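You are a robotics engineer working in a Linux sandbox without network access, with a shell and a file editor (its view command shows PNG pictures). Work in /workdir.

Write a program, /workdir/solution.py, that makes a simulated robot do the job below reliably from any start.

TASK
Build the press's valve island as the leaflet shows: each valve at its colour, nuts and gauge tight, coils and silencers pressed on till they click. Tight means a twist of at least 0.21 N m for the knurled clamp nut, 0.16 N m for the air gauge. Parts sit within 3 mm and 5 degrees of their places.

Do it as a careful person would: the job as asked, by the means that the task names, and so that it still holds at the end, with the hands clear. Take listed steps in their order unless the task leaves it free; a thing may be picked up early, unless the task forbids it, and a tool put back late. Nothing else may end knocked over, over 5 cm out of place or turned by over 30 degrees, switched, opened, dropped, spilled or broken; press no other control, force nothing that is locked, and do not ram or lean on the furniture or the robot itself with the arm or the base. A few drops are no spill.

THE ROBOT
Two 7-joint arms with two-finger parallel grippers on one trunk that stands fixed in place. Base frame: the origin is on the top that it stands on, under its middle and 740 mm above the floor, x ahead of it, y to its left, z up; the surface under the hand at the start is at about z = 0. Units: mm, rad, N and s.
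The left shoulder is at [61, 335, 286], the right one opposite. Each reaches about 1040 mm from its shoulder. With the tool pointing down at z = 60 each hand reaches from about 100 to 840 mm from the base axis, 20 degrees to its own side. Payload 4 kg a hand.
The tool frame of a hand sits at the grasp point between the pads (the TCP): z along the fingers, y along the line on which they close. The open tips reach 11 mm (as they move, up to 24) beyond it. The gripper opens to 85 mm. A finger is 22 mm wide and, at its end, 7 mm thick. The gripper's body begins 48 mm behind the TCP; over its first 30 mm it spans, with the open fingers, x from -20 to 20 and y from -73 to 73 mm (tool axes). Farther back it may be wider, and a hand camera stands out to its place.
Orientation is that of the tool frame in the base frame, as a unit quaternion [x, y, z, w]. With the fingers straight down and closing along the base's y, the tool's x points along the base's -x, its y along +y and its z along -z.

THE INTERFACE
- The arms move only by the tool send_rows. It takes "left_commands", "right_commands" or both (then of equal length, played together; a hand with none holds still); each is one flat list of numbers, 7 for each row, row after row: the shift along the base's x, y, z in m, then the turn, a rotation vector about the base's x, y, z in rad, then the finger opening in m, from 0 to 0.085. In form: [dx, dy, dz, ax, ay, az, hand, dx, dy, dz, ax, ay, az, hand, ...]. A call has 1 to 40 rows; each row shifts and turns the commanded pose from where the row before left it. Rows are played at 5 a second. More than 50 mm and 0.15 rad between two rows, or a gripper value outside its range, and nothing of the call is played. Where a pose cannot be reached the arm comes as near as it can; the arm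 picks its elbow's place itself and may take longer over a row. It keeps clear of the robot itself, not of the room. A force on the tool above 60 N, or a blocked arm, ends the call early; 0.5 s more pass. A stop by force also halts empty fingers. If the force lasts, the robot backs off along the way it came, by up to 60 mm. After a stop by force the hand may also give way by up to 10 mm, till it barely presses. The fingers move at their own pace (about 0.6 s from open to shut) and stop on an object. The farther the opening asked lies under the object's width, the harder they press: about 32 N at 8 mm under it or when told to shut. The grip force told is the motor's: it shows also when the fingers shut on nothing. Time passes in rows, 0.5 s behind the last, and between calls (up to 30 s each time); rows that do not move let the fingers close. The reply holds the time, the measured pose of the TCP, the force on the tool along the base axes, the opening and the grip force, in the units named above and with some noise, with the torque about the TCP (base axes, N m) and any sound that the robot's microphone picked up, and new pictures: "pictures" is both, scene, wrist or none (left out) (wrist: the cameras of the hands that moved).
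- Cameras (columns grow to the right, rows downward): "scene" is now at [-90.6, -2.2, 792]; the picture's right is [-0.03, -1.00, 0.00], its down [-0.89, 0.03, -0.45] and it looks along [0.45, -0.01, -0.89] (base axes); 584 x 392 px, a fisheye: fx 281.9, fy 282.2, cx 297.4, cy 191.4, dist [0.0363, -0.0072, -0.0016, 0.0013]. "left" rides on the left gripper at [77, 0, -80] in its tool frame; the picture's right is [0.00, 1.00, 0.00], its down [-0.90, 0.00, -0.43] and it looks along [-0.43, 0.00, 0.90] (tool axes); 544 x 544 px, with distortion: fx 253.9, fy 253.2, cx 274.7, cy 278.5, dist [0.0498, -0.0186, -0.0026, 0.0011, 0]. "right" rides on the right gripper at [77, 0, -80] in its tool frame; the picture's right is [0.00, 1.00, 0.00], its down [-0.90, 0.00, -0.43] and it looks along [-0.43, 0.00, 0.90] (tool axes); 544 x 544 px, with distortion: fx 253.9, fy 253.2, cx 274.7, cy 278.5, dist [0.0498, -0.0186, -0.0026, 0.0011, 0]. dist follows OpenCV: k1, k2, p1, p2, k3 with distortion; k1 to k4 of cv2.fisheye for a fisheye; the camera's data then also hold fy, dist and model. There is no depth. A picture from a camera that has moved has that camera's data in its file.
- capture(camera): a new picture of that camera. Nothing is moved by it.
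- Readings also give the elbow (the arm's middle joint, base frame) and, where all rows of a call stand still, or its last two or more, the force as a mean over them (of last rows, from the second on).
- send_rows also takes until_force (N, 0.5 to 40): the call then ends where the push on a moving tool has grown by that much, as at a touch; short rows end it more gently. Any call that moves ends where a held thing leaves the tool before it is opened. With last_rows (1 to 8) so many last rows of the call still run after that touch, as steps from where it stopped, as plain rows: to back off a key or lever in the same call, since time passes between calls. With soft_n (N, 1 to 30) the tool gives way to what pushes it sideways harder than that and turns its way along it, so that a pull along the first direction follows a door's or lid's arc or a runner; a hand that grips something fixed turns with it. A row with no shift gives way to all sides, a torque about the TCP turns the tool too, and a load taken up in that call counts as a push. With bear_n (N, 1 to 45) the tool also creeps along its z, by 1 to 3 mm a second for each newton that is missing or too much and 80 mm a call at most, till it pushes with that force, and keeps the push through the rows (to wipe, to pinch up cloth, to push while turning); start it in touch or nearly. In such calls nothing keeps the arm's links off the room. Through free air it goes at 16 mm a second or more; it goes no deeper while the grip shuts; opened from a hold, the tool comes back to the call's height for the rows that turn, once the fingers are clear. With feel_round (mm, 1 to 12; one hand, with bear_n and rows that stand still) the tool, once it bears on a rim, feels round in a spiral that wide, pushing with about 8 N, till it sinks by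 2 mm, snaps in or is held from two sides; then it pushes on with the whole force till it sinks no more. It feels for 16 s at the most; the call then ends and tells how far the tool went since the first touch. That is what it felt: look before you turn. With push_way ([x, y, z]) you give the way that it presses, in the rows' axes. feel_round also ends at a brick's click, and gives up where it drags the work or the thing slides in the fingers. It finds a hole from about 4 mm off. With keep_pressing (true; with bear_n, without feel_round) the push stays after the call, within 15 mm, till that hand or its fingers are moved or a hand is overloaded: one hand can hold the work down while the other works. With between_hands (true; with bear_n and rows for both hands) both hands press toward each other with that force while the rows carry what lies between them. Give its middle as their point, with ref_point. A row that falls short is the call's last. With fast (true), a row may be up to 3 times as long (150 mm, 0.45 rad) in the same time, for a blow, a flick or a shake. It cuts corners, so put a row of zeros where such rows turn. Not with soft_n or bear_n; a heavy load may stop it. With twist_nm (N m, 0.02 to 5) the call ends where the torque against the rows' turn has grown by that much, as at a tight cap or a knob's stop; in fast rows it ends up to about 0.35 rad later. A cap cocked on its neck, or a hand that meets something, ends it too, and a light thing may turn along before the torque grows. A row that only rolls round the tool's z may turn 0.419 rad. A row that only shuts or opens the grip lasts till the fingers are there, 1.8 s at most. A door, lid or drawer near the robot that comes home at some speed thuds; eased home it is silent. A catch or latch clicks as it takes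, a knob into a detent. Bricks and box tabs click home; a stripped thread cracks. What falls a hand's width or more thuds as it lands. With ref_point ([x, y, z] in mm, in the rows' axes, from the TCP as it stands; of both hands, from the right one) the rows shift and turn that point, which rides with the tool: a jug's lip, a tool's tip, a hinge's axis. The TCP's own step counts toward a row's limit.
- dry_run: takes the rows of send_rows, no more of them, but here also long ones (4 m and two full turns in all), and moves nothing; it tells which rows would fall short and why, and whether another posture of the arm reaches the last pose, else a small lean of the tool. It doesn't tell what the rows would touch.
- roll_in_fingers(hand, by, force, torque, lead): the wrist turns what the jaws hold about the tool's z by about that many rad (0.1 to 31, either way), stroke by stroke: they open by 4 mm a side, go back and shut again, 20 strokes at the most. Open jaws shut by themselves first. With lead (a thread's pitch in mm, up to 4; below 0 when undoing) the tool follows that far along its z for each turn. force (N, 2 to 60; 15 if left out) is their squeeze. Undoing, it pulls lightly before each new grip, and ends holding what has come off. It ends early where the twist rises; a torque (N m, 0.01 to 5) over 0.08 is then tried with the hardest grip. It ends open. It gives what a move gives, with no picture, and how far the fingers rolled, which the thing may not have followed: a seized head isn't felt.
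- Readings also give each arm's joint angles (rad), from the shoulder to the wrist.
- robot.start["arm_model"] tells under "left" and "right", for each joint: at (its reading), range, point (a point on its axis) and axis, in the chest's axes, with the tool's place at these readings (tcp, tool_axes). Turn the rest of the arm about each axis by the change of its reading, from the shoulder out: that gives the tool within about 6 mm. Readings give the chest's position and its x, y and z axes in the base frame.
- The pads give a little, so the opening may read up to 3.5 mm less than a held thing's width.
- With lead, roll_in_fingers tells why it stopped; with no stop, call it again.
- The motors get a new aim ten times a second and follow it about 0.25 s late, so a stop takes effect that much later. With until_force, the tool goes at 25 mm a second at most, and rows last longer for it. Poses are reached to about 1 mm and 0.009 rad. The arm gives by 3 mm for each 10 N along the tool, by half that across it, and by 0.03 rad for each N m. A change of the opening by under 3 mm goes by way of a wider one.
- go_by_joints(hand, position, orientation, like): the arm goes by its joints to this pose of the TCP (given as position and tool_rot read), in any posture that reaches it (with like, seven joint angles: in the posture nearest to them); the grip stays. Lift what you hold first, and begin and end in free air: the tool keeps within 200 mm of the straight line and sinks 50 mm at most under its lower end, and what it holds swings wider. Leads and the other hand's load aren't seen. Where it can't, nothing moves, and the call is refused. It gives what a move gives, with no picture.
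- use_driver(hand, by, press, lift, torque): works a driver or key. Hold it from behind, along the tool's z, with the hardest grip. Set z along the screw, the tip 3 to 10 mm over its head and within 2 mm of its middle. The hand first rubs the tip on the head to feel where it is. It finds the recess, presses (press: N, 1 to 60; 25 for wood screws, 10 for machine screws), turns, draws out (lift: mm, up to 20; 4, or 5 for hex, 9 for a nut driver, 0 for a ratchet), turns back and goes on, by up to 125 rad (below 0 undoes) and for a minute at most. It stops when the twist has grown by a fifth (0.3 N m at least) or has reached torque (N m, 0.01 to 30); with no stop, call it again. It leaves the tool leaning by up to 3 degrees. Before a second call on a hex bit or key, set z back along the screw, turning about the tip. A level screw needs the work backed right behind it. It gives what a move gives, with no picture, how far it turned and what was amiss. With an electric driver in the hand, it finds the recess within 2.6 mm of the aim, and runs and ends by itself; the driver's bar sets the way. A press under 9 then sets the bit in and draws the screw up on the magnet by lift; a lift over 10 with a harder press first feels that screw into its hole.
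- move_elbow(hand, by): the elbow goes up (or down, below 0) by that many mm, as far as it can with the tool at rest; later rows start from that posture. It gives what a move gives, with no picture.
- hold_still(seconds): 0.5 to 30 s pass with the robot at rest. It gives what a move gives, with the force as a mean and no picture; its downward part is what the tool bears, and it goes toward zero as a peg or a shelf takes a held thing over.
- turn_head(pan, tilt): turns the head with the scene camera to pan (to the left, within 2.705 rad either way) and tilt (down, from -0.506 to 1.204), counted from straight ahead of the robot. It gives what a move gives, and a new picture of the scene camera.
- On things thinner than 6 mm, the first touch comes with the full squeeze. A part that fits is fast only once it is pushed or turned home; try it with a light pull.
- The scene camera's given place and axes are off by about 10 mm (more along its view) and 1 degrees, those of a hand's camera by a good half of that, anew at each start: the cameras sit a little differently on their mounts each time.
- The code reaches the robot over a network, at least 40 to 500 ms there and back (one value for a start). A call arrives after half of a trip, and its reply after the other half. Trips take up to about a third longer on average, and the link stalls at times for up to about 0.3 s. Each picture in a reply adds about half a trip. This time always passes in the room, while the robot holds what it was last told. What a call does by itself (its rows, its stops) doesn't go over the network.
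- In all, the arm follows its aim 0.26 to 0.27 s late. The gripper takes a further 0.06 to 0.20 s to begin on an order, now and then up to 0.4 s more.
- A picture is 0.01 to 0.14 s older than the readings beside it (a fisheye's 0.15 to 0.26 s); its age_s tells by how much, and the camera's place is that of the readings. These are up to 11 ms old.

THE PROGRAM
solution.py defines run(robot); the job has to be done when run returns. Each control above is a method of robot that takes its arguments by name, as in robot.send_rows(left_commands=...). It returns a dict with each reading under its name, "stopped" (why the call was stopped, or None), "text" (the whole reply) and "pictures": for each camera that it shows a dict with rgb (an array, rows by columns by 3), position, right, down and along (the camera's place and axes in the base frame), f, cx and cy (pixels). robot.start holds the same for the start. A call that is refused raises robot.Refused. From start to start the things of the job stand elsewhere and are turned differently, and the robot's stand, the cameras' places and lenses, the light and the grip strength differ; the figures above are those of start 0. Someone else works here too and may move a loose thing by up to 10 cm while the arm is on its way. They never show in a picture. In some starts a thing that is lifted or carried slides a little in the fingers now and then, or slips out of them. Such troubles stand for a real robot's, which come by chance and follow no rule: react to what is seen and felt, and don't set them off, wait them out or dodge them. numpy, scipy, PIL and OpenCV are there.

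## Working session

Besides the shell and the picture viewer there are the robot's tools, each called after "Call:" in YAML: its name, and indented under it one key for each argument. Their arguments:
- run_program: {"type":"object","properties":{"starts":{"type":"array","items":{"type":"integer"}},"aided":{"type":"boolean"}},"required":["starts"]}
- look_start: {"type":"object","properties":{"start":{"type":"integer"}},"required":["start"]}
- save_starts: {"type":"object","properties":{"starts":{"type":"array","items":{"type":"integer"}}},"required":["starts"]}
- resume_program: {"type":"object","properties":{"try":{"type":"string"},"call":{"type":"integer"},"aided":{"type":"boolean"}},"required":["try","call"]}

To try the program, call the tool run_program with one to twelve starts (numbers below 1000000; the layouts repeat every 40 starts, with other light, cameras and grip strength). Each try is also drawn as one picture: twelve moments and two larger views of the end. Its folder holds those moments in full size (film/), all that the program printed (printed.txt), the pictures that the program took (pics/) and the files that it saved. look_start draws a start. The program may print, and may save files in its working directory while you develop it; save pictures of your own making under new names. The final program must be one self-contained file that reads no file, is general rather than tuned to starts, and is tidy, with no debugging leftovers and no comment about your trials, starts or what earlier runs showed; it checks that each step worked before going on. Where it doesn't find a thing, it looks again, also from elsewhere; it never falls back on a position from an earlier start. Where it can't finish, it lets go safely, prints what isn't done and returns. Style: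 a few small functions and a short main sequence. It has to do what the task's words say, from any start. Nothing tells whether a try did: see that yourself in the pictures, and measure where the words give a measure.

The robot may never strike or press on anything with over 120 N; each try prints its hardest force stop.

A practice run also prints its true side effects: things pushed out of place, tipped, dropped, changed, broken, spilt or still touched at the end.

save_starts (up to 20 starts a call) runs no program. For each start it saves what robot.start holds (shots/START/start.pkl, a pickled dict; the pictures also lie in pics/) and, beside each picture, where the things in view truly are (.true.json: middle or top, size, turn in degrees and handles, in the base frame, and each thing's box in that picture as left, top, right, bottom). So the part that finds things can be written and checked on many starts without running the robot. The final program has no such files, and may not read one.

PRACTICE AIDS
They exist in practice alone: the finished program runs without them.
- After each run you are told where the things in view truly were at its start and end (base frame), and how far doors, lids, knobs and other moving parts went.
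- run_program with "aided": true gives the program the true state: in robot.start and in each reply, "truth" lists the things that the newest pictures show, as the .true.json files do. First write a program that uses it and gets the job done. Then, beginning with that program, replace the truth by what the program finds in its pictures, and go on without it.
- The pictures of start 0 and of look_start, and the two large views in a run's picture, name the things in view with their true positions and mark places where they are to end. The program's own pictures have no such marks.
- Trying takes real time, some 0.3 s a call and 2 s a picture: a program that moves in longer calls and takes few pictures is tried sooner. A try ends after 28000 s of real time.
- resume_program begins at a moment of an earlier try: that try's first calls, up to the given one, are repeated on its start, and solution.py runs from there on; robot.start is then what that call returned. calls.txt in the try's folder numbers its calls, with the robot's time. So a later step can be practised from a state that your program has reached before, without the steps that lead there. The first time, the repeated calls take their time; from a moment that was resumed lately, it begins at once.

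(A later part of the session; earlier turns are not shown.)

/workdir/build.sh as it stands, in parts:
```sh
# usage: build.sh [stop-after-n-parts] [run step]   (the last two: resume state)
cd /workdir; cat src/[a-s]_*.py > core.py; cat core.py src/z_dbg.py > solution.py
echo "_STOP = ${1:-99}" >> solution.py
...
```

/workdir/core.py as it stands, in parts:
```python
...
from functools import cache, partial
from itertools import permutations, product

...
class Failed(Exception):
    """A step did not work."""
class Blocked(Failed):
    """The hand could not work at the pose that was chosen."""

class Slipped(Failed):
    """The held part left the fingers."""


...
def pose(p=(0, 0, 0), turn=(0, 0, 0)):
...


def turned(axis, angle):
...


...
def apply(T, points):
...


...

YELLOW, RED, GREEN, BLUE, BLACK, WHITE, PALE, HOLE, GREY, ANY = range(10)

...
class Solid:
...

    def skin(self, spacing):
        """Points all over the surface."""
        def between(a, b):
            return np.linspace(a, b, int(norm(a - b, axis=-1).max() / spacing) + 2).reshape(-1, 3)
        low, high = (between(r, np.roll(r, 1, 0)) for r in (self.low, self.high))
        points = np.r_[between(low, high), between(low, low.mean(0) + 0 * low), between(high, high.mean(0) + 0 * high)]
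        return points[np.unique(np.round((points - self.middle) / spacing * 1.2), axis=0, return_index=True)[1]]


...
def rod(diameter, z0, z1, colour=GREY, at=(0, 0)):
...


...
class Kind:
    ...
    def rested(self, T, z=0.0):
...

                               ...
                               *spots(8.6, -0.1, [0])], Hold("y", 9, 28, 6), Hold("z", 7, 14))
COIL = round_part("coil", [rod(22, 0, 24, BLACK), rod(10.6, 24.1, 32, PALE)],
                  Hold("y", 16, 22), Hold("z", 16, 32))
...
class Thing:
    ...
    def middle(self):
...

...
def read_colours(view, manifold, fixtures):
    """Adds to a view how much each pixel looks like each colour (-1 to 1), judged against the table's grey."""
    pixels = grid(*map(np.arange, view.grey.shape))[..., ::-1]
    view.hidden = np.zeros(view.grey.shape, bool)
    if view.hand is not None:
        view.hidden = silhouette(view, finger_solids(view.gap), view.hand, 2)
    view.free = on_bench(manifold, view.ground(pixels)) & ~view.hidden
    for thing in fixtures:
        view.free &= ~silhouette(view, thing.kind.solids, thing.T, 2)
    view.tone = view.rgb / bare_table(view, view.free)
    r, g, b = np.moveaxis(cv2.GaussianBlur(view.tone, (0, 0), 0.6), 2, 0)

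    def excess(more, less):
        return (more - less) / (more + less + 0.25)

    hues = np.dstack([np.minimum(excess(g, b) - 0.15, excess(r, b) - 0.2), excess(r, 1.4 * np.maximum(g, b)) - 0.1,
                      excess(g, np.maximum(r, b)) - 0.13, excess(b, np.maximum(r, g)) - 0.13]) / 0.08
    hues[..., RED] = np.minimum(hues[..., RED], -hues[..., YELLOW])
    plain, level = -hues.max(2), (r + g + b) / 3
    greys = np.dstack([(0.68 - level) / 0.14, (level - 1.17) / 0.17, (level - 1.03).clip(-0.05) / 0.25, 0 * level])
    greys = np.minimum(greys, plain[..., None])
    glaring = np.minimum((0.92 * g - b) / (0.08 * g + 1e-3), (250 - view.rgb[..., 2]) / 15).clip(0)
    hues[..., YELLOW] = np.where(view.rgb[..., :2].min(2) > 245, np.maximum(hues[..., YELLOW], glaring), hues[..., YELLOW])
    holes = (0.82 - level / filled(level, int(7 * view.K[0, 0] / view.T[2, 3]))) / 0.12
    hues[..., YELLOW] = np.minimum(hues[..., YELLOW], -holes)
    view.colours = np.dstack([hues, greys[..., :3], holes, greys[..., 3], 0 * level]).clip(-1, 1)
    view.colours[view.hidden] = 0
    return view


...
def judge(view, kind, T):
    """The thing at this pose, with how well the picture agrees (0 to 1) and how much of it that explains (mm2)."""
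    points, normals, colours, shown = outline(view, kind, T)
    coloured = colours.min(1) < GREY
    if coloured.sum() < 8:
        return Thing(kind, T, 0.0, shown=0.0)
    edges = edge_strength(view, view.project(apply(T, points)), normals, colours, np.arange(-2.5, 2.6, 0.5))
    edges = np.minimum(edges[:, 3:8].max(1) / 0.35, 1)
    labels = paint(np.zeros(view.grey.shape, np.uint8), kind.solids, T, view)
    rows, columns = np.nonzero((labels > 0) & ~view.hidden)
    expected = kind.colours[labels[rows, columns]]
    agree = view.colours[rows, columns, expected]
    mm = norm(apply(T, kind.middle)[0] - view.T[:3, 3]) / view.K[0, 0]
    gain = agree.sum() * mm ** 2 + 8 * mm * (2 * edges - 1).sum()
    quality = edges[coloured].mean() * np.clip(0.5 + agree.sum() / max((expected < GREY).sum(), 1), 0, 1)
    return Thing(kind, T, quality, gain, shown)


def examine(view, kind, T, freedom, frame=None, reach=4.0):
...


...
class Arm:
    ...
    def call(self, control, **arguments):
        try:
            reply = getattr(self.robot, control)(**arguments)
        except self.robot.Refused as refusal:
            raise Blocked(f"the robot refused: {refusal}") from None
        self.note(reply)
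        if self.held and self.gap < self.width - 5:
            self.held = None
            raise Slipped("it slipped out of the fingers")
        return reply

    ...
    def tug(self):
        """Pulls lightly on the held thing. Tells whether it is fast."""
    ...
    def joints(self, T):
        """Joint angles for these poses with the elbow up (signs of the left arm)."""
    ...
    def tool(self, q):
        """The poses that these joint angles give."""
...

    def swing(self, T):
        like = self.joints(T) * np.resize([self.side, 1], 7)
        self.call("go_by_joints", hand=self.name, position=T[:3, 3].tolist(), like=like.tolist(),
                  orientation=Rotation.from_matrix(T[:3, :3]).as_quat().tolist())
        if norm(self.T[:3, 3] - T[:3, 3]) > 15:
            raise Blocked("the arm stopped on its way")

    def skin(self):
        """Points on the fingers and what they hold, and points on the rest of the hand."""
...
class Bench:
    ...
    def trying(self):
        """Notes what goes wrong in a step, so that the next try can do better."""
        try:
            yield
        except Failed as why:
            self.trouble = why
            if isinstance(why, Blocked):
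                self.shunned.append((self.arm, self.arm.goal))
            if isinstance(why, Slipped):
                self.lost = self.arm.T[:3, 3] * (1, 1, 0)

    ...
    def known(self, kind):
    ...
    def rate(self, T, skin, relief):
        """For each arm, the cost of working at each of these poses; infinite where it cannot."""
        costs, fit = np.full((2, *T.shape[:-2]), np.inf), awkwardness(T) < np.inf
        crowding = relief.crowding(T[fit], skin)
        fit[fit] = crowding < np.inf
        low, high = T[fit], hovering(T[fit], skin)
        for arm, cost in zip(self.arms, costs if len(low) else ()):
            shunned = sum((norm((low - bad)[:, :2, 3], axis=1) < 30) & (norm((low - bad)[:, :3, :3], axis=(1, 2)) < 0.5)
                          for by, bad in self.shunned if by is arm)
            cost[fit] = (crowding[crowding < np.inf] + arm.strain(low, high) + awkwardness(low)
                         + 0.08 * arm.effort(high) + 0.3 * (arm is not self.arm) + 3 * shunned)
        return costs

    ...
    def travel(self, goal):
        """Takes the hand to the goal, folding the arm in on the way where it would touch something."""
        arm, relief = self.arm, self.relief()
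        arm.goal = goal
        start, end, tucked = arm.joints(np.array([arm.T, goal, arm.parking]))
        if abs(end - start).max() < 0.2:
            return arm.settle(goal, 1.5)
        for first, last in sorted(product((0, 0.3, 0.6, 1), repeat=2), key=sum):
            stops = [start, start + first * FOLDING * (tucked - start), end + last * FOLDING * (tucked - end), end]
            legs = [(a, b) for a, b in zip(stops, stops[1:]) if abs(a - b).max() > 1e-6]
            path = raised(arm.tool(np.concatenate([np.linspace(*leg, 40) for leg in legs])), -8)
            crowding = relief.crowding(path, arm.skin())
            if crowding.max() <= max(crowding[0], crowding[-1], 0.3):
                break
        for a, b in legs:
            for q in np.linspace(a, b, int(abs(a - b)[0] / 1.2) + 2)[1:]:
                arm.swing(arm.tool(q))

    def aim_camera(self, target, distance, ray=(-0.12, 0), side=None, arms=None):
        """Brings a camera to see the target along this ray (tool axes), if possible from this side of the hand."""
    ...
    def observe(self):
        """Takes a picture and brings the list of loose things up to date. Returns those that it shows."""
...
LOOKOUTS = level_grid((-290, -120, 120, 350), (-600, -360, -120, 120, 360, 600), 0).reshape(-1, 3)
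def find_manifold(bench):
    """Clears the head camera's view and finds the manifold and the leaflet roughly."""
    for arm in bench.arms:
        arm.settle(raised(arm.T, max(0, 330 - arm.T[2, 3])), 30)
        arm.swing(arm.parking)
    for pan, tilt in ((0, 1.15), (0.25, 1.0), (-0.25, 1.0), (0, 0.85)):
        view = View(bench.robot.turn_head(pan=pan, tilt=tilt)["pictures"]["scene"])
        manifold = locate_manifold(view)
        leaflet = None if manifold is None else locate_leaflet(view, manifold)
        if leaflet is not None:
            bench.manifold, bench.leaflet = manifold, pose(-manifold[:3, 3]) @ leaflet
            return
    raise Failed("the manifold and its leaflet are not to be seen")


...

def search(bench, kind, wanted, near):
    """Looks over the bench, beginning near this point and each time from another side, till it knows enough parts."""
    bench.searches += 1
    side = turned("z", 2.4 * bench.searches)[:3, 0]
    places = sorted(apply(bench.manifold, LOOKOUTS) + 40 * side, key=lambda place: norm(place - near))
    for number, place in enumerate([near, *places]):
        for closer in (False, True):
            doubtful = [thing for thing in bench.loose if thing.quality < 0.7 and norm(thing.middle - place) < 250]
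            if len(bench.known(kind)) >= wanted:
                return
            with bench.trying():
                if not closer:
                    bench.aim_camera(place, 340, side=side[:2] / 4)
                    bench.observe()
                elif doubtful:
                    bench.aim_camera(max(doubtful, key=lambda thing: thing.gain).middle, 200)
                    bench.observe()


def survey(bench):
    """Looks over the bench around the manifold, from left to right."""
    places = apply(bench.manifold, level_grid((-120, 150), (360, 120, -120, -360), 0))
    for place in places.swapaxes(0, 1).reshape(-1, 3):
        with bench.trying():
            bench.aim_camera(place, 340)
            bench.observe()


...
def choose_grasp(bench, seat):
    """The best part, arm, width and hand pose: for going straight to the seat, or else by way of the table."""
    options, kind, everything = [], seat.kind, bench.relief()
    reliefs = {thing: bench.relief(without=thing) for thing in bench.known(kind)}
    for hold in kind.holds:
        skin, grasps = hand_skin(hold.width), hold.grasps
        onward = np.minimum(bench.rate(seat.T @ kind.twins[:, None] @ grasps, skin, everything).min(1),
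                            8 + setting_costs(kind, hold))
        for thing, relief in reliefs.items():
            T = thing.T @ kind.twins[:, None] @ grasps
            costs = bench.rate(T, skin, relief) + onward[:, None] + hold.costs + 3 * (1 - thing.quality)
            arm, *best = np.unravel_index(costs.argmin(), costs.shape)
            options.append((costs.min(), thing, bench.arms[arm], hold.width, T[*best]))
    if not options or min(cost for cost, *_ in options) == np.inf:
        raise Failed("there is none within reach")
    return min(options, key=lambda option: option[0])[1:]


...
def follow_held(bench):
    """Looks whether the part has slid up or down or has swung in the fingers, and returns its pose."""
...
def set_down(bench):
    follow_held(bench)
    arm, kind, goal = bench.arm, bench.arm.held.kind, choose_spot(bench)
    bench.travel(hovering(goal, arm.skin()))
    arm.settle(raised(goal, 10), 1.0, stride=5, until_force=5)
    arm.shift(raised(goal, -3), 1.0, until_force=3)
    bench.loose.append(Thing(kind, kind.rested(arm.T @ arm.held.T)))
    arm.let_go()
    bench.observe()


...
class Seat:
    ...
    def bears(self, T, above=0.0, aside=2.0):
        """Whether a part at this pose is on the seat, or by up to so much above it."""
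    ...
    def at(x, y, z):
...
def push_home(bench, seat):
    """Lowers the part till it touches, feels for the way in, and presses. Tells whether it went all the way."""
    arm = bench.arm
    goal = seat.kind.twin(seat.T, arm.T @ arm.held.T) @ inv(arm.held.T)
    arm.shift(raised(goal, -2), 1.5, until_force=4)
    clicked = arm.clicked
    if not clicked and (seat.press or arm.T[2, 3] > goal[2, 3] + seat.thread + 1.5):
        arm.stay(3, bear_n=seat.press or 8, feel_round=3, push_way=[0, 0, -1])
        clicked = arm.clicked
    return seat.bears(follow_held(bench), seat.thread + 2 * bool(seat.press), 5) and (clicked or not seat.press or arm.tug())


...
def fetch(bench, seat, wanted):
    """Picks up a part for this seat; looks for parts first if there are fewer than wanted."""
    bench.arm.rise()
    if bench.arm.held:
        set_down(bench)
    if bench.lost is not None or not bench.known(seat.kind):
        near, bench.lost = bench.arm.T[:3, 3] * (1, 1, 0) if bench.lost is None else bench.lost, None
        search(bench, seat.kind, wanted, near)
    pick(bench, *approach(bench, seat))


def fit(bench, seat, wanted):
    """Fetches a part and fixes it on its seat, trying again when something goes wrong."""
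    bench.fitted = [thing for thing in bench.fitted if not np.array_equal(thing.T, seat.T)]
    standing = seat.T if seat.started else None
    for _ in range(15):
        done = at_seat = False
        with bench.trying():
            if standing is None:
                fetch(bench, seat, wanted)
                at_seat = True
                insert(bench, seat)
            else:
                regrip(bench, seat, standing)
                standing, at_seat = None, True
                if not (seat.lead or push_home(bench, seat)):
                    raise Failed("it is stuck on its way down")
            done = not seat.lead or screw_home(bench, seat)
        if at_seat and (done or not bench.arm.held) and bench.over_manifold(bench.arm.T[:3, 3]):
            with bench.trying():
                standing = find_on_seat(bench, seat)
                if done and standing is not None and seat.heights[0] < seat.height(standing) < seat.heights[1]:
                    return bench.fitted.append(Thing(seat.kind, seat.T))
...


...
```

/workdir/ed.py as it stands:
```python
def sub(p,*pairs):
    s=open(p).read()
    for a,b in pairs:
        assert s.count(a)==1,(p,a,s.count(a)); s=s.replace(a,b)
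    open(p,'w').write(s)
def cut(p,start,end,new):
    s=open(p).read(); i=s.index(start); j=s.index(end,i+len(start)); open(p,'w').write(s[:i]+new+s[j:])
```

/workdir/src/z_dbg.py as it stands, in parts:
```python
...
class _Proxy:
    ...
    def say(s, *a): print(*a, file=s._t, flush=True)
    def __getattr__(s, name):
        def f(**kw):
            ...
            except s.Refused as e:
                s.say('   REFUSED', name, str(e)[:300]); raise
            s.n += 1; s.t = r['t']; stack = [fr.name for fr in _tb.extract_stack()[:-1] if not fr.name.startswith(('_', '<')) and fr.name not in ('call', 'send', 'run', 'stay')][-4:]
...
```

```bash
cd /workdir; python3 - <<'E'
from ed import *
sub('src/a_geom.py',('''class Slipped(Failed):
    """The held part left the fingers."""
''','''class Lost(Failed):
    """A part has to be looked for anew, beginning near a point."""

    def __init__(self, why, near):
        super().__init__(why)
        self.near = near
'''))
sub('src/d_models.py',('GREY, ANY = range(10)','GREY, SHINY, ANY = range(11)'),('rod(10.6, 24.1, 32, PALE)','rod(10.6, 24.1, 32, SHINY)'))
sub('src/e_see.py',('holes, greys[..., 3], 0 * level])','holes, greys[..., [3, 2]], 0 * level])'),
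('coloured = colours.min(1) < GREY\n','coloured = (colours.min(1) < GREY) & (colours != SHINY).all(1)\n'))
sub('src/f_arm.py',('raise Slipped("it slipped out of the fingers")','raise Lost("it slipped out of the fingers", self.T[:3, 3])'))
cut('src/f_arm.py','    def swing(','    def skin(','''    def swing(self, q, halvings=2):
        """Goes to these joint angles, in shorter steps where the robot finds no way."""
        T, like = self.tool(q), q * np.resize([self.side, 1], 7)
        try:
            self.call("go_by_joints", hand=self.name, position=T[:3, 3].tolist(), like=like.tolist(),
                      orientation=Rotation.from_matrix(T[:3, :3]).as_quat().tolist())
        except Blocked:
            if not halvings:
                raise
            for stop in ((self.q + q) / 2, q):
                self.swing(stop, halvings - 1)
        if norm(self.T[:3, 3] - T[:3, 3]) > 15:
            raise Blocked("the arm stopped on its way")
        self.q = q

''')
sub('src/f_arm.py',('''    def swing(self, q, halvings=2):
        """Goes to these joint angles, in shorter steps where the robot finds no way."""''','''    def swing(self, start, q, halvings=2):
        """Goes from the first joint angles to the second, in shorter steps where the robot finds no way."""'''),
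('''            for stop in ((self.q + q) / 2, q):
                self.swing(stop, halvings - 1)
''','''            self.swing(start, (start + q) / 2, halvings - 1)
            self.swing((start + q) / 2, q, halvings - 1)
'''),('        self.q = q\n',''))
sub('src/g_bench.py',('''            if isinstance(why, Slipped):
                self.lost = self.arm.T[:3, 3] * (1, 1, 0)''','''            if isinstance(why, Lost):
                self.lost = why.near'''),
('''            for q in np.linspace(a, b, int(abs(a - b)[0] / 1.2) + 2)[1:]:
                arm.swing(arm.tool(q))''','''            for leg in pairwise(np.linspace(a, b, int(abs(a - b)[0] / 1.2) + 2)):
                arm.swing(*leg)'''),('for a, b in zip(stops, stops[1:])','for a, b in pairwise(stops)'),('+ 3 * shunned','+ 5 * shunned'))
sub('src/a_geom.py',('import permutations, product','import pairwise, permutations, product'))
sub('src/h_job.py',('arm.swing(arm.parking)','arm.swing(*arm.joints(np.array([arm.T, arm.parking])))'),
('''        raise Failed("there is none within reach")
''','''        raise Lost("there is none within reach", options[0][1].middle if options else bench.arm.T[:3, 3])
'''),
('''        near, bench.lost = bench.arm.T[:3, 3] * (1, 1, 0) if bench.lost is None else bench.lost, None
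        search(bench, seat.kind, wanted, near)''','''        near, bench.lost = bench.arm.T[:3, 3] if bench.lost is None else bench.lost, None
        search(bench, seat.kind, wanted, near * (1, 1, 0))'''),
('''    return seat.bears(follow_held(bench), seat.thread + 2 * bool(seat.press), 5) and (clicked or not seat.press or arm.tug())
''','''    return clicked or (seat.bears(follow_held(bench), seat.thread, 5) and (not seat.press or arm.tug()))
'''),('for _ in range(15):','for _ in range(20):'),
('Thing(kind, kind.rested(arm.T @ arm.held.T)))','Thing(kind, kind.rested(arm.T @ arm.held.T), 0.7))'))
cut('src/h_job.py','def search(','def survey','''def search(bench, kind, wanted, near):
    """Looks near this point, and on over the bench till it knows enough parts; each time from another side."""
    bench.searches += 1
    side = turned("z", 2.4 * bench.searches)[:3, 0]
    for place in [near, *sorted(apply(bench.manifold, LOOKOUTS) + 40 * side, key=lambda place: norm(place - near))]:
        with bench.trying():
            bench.aim_camera(place, 340, side=side[:2] / 4)
            doubtful = [thing for thing in bench.observe() if thing.quality < 0.7]
            if doubtful and len(bench.known(kind)) < wanted:
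                bench.aim_camera(max(doubtful, key=lambda thing: thing.gain).middle, 200)
                bench.observe()
        if len(bench.known(kind)) >= wanted:
            return


''')
sub('src/z_dbg.py',("s.say('   REFUSED', name, str(e)[:300]); raise","s.say('   REFUSED', name, str(e)[:100], np.round(kw.get('position', 0)).tolist(), np.round(kw.get('like', 0), 1).tolist()); raise"))
E
sh build.sh; grep -n "Slipped\|colourmap" core.py dev.py; python3 t28.py '01[67]_start[0-3]' coil seat 12 15; python3 t28.py '017*' coil pick;  python3 t28.py '017*' silencer pick; python3 t28.py '017*' silencer seat 16 17; python3 - <<'E'
from rv import *
for n in (427,429,470,473,513,516,553,556,575):
    try: b,v=at('017_start2',n)
    except Exception as e: continue
    b.loose=[t for t in b.loose if t.kind is not S.COIL]
    r=[t for t in b.observe()]; tr=[t for t in v.truth if 'coil' in t['name'] and t['centre'][2]<40]
    t=[t for t in r if np.linalg.norm(t.middle-tr[0]['centre'])<40][0]; f=S.examine(v,S.COIL,t.T@S.pose((0,0,24))@S.turned('x',np.pi),S.ON_TABLE)
    print(n,t.middle.round().tolist(),tr[0]['centre'],'q%.2f %.0f flipped q%.2f %.0f'%(t.quality,t.merit,f.quality,f.merit))
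E
```

```text
dev.py:47:def colourmap(v):
016_start0 346 q0.88 -0.1 (0.0) | 371 q0.83 -0.5 (0.0) | 397 q0.80 -1.7 (0.0) | 421 q0.96 0.4 (0.0) | 460 q0.88 0.1 (0.0) | 494 q0.90 1.5 (0.0) | 528 q0.84 0.2 (0.0) | 564 q0.91 0.6 (0.0) | 597 q0.83 -0.2 (0.0)
016_start1 
016_start2 
016_start3 346 q0.93 -0.2 (1.4210854715202004e-14) | 370 q0.83 -0.6 (1.4210854715202004e-14) | 387 q0.96 1.2 (1.4210854715202004e-14) | 423 q0.87 -0.6 (1.4210854715202004e-14)
017_start1 
017_start2 369 q0.88 0.4 (2.842170943040401e-14) | 389 q0.92 -0.6 (2.842170943040401e-14) | 412 q0.91 -1.7 (2.842170943040401e-14) | 601 q0.66 -0.9 (2.842170943040401e-14)
017_start1 
017_start11 438 q0.47 (0.00) 2.6 | 464 q0.81 (0.00) 1.0 | 482 q0.98 (0.00) 1.2 | 504 q0.96 (0.00) 0.6
017_start17 347 q0.67 (0.00) 1.0 | 367 q0.81 (0.00) 1.2 | 391 q0.84 (0.00) 1.3 | 411 q0.95 (0.00) 1.1
017_start2 352 q0.74 (0.00) 0.8 | 373 q0.96 (0.00) 0.9 | 394 q0.81 (0.01) 1.1 | 420 q0.79 (0.00) 1.5 | 433 q0.83 (0.00) 0.4 | 459 q0.98 (0.00) 1.5 | 477 q0.87 (0.00) 0.9 | 499 q0.97 (0.00) 0.8 | 520 q0.72 (0.00) 0.8 | 542 q0.87 (0.03) 0.7 | 560 q0.72 (0.00) 0.5 | 584 q0.91 (0.00) 0.5
017_start7 
017_start9 410 q0.60 (0.00) 1.3 | 428 q0.93 (0.00) 0.7 | 451 q0.73 (0.00) 2.0 | 478 q0.70 (0.02) 1.3
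017_start1 
017_start11 530 q0.66 (0.02) 0.5 | 547 q0.60 (0.37) 0.3
017_start17 434 q0.58 (0.00) 0.2 | 491 q0.62 (0.00) 0.1 | 506 q0.62 (0.01) 1.2
017_start2 606 q0.63 (0.10) 0.3
017_start7 
017_start9 503 q0.64 (0.12) 1.5 | 524 q0.52 (0.19) 0.9 | 544 q0.67 (0.00) 0.3
017_start1 
017_start11 543 q0.82 0.7 (-0.4999999999999929) | 560 q0.89 -1.0 (-0.4999999999999929)
017_start17 448 q0.81 -0.6 (-0.4999999999999929) | 519 q0.91 -0.6 (-0.4999999999999929)
017_start2 617 q0.88 -0.3 ([]) | 641 q0.92 -1.0 (-0.4999999999999858)
017_start7 
017_start9 518 q0.75 -0.6 ([])
427 [110.0, -581.0, 11.0] [112.0, -582.0, 11.0] q1.00 940 flipped q0.99 924
429 [111.0, -582.0, 11.0] [112.0, -582.0, 11.0] q1.00 1157 flipped q1.00 987
470 [426.0, 137.0, 11.0] [426.0, 137.0, 11.0] q0.95 930 flipped q1.00 729
473 [426.0, 137.0, 11.0] [426.0, 137.0, 11.0] q0.95 1068 flipped q0.95 850
513 [464.0, 172.0, 11.0] [465.0, 173.0, 11.0] q1.00 1164 flipped q1.00 871
516 [465.0, 173.0, 11.0] [465.0, 173.0, 11.0] q0.99 1236 flipped q0.99 979
553 [433.0, 137.0, 11.0] [433.0, 137.0, 11.0] q0.99 1097 flipped q0.99 837
556 [433.0, 137.0, 11.0] [433.0, 137.0, 11.0] q0.94 1050 flipped q0.94 844
575 [433.0, 134.0, 11.0] [433.0, 134.0, 11.0] q1.00 954 flipped q1.00 770
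```

View /workdir/pics/m.png

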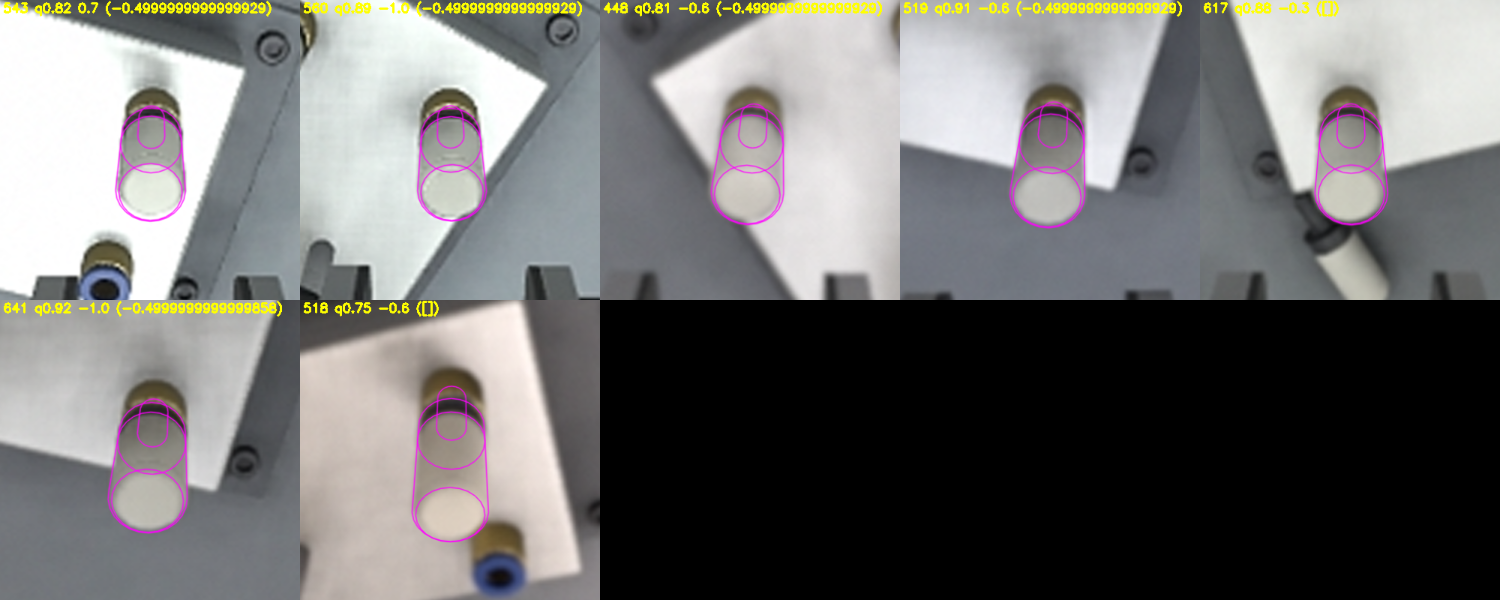

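```bash
cd /workdir && ls && wc -l src/*.py && cat build.sh
```

```text
ba.py
ba2.py
build.sh
cal13.pkl
cal_left.pkl
cal_right.pkl
core.py
dev.py
ed.py
lg.sh
lib0.py
lib1.py
lst.py
mont.py
o1.txt
o2.txt
old_t_cal.py
pics
rect.py
runs
rv.py
shots
sim.py
sim2.py
solution.py
src
src_016
start0
t1.py
t10.py
t11.py
t12.py
t13.py
t14.py
t15.py
t16.py
t17.py
t18.py
t19.py
t2.py
t20.py
t21.py
t22.py
t23.py
t24.py
t25.py
t26.py
t27.py
t28.py
t29.py
t3.py
t4.py
t5.py
t6.py
t7.py
t8.py
t9.py
tr.py
views0.pkl
   68 src/a_geom.py
   59 src/b_view.py
   76 src/c_cal.py
  213 src/d_models.py
  275 src/e_see.py
  193 src/f_arm.py
  161 src/g_bench.py
  400 src/h_job.py
   82 src/z_dbg.py
 1527 total
# usage: build.sh [stop-after-n-parts] [run step]   (the last two: resume state)
cd /workdir; cat src/[a-s]_*.py > core.py; cat core.py src/z_dbg.py > solution.py
echo "_STOP = ${1:-99}" >> solution.py
if [ -n "$2" ]; then python3 - "$2" "$3" >> solution.py <<'P'
import sys,pickle,base64
from dev import read
l=[l for l in read(sys.argv[1]) if l['call']=='fit' and len(l['state']['fitted'])==int(sys.argv[2])][0]
print('_RESUME = _pickle.loads(_b64.b64decode(%r))'%base64.b64encode(pickle.dumps(dict(l['state'],n=l['n'])))); print('resume at call',l['n'],file=sys.stderr)
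P
else echo "_RESUME = None" >> solution.py; fi
```

```bash
cd /workdir && cat src/a_geom.py src/b_view.py src/c_cal.py
```

```text
"""Builds the valve island: finds each part with the hand cameras, fits it, and checks that it sits."""
import re
from contextlib import contextmanager
from dataclasses import dataclass
from functools import cache, partial
from itertools import pairwise, permutations, product

import cv2
import numpy as np
from numpy import pi, radians
from numpy.linalg import inv, norm
from scipy.optimize import least_squares
from scipy.spatial.transform import Rotation


class Failed(Exception):
    """A step did not work."""


class Blocked(Failed):
    """The hand could not work at the pose that was chosen."""


class Lost(Failed):
    """A part has to be looked for anew, beginning near a point."""

    def __init__(self, why, near):
        super().__init__(why)
        self.near = near


# ---------------------------------------------------------------- poses (4 x 4, mm)

def pose(p=(0, 0, 0), turn=(0, 0, 0)):
    p, turn = np.asarray(p, float), np.asarray(turn, float)
    T = np.zeros(np.broadcast_shapes(p.shape, turn.shape)[:-1] + (4, 4))
    T[..., :3, :3] = Rotation.from_rotvec(turn.reshape(-1, 3)).as_matrix().reshape(*turn.shape, 3)
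    T[..., :3, 3], T[..., 3, 3] = p, 1
    return T


def turned(axis, angle):
    return pose(turn=np.multiply.outer(angle, np.eye(3)["xyz".index(axis)]))


def raised(T, height):
    return pose((0, 0, height)) @ T


def apply(T, points):
    return points @ np.swapaxes(T[..., :3, :3], -1, -2) + T[..., None, :3, 3]


def step(a, b):
    """Shift and rotation vector, in base axes, from pose a to pose b."""
    return np.r_[b[:3, 3] - a[:3, 3], Rotation.from_matrix(b[:3, :3] @ a[:3, :3].T).as_rotvec()]


def wrap(angle):
    return (angle + pi) % (2 * pi) - pi


def grid(*axes):
    return np.stack(np.meshgrid(*axes, indexing="ij"), -1).astype(float)


DOWN = turned("y", pi)
YAWS = turned("z", np.arange(24) * pi / 12)


# ---------------------------------------------------------------- pictures

CAMERA = np.array([77.0, 0, -80])


class View:
    """A picture, freed of its lens's distortion, and the place of the camera that took it."""

    def __init__(self, picture, hand=None, gap=85.0, mount=np.zeros(6)):
        self.hand, self.gap = hand, gap
        lens = np.array([[picture["f"], 0, picture["cx"]], [0, picture["fy"], picture["cy"]], [0, 0, 1]])
        size, dist = picture["rgb"].shape[1::-1], np.array(picture["dist"], float)
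        if picture["model"] == "fisheye":
            size, self.K = (900, 600), np.array([[280.0, 0, 450], [0, 280, 300], [0, 0, 1]])
            maps = cv2.fisheye.initUndistortRectifyMap(lens, dist[:4], np.eye(3), self.K, size, cv2.CV_32F)
        else:
            self.K = lens
            maps = cv2.initUndistortRectifyMap(lens, dist, np.eye(3), lens, size, cv2.CV_32F)
        self.rgb = cv2.remap(np.float32(picture["rgb"]), *maps, cv2.INTER_CUBIC, borderMode=cv2.BORDER_REPLICATE)
        self.grey = self.rgb.mean(2)
        self.nominal = pose(picture["position"] if hand is None else apply(hand, CAMERA)[0])
        axes = np.array([picture["right"], picture["down"], picture["along"]]).T
        self.nominal[:3, :3] = Rotation.from_matrix(axes).as_matrix()
        self.remount(mount)

    def remount(self, mount):
        self.T = self.nominal @ pose(mount[:3], mount[3:])
        return self

    def project(self, points):
        p = (points - self.T[:3, 3]) @ self.T[:3, :3] @ self.K.T
        return p[..., :2] / np.maximum(p[..., 2:], 1)

    def ground(self, pixels, z=0.0):
        """Where the rays of these pixels meet the level plane at height z."""
        rays = np.concatenate([pixels, np.ones_like(pixels[..., :1])], -1) @ inv(self.K).T @ self.T[:3, :3].T
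        return self.T[:3, 3] + rays * (z - self.T[2, 3]) / np.minimum(rays[..., 2:], -1e-3)

    def sample(self, image, points):
        return lookup(image, self.project(points))


def lookup(image, pixels):
    pixels = np.float32(pixels)
    return cv2.remap(image, pixels[..., 0], pixels[..., 1], cv2.INTER_LINEAR, borderMode=cv2.BORDER_REPLICATE)


def level_grid(xs, ys, z):
    return grid(xs, ys, (z,))[:, :, 0]


def best_match(image, template, mask=None):
    """Quality and place (row, column of its middle) of the template's best match."""
    match = cv2.matchTemplate(image, np.float32(template), cv2.TM_CCOEFF_NORMED, mask=mask)
    match = np.nan_to_num(match, posinf=0, neginf=0)
    i, j = np.unravel_index(match.argmax(), match.shape)
    return match[i, j], i + template.shape[0] // 2, j + template.shape[1] // 2


# ---------------------------------------------------------------- the manifold and the cameras' mounts

TOP = 34.0
PORTS = grid((-10, 0, 10), (-60, -20, 20, 60), (TOP,)).reshape(-1, 3)


def locate_bright(view, z, near, shape, rim):
    """Pose of a bright, level rectangle on the dark table, within the bounds near (x from, to, y from, to).

    shape: its bounds in its own frame; rim: the bounds of what is compared."""
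    def within(bounds, points):
        return np.float32(((points > bounds[::2]) & (points < bounds[1::2])).all(-1))

    half = np.ceil(np.abs(rim)[[0, 2]] / 3 + (rim[3] / 6, 4)) * 3
    points = level_grid(*(np.arange(near[2 * k] - half[k], near[2 * k + 1] + half[k], 3) for k in (0, 1)), z)
    image = np.log(view.sample(view.grey, points).clip(0) + 5)
    offsets = level_grid(*(np.arange(-h, h + 1, 3) for h in half), 0)
    fits = []
    for angle in radians(np.arange(-24, 24.1, 1)):
        local = offsets @ turned("z", angle)[:3, :2]
        fits.append((*best_match(image, within(shape, local), within(rim, local)), angle))
    quality, i, j, angle = max(fits)
    return pose((*points[i, j, :2], 0), (0, 0, angle)) if quality > 0.6 else None


def locate_manifold(view):
    return locate_bright(view, TOP, (120, 500, -380, 380), (-44.5, 44.5, -179, 179), (-66, 66, -200, 200))


def locate_leaflet(view, manifold):
    """Pose of the standing leaflet, by the lower edge of its front."""
    near = np.repeat(manifold[:2, 3], 2) + (150, 400, -300, 300)
    return locate_bright(view, 0, near, (0, 20, -210, 210), (-18, 18, -240, 240))


def see_ports(view, manifold, reach):
    """The manifold's air ports that a picture shows clearly, each with its pixel."""
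    points = level_grid(np.arange(-20 - reach, 20 + reach, 0.5), np.arange(-70 - reach, 70 + reach, 0.5), TOP)
    offsets = level_grid(np.arange(-20, 20.1, 0.5), np.arange(-70, 70.1, 0.5), TOP)
    image, matches = view.sample(view.grey, apply(manifold, points)), []
    for scale in ((0.95, 0.95, 1), (1, 1, 1), (1.05, 1.05, 1)):
        template = norm(offsets[:, :, None] - PORTS * scale, axis=-1).min(-1).clip(2, 4.5)
        matches.append((*best_match(image, template), scale))
    quality, i, j, scale = max(matches, key=lambda match: match[0])
    around = level_grid(np.arange(-6, 6.1, 0.25), np.arange(-6, 6.1, 0.25), 0)
    r = norm(around, axis=-1)
    eye = (inv(manifold) @ view.T)[:3, 3]
    ports, pixels = [], []
    for port in PORTS[PORTS[:, 0] * eye[0] < 1.5 * eye[2]]:
        centre = port * scale + points[i, j] * (1, 1, 0)
        for _ in range(6):
            patch = view.sample(view.grey, apply(manifold, centre + around))
            light, dark = np.median(patch[(r > 4.5) & (r < 6)]), patch[r < 1.5].mean()
            depth = (light - patch) / max(light - dark, 1)
            weight = np.clip(depth - 0.3, 0, 0.6) * (r < 4.8)
            centre = centre + np.tensordot(weight, around, 2) / (weight.sum() + 1e-9)
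        if quality > 0.4 and dark < 0.65 * light and depth[(r > 4.3) & (r < 4.9)].max() < 0.4:
            ports.append(port)
            pixels.append(view.project(apply(manifold, centre))[0])
    return [(view, np.array(ports), np.array(pixels))] if len(ports) >= 5 else []


def adjust(sightings, manifold):
    """The manifold's pose and the camera's mounting error that best explain the ports seen, and the misfit."""
    def moved(x):
        return manifold @ pose((x[0], x[1], 0), (0, 0, x[2]))

    def errors(x):
        misses = [view.remount(x[3:]).project(apply(moved(x), ports)) - pixels for view, ports, pixels in sightings]
        return np.r_[np.concatenate(misses).ravel() / 0.2, x / np.repeat((100, 6, 0.012), 3)]

    x = least_squares(errors, np.zeros(9), x_scale="jac").x
    result = least_squares(errors, x, loss="soft_l1", x_scale="jac")
    return moved(result.x), result.x[3:], np.percentile(abs(result.fun), 85) * 0.2
```

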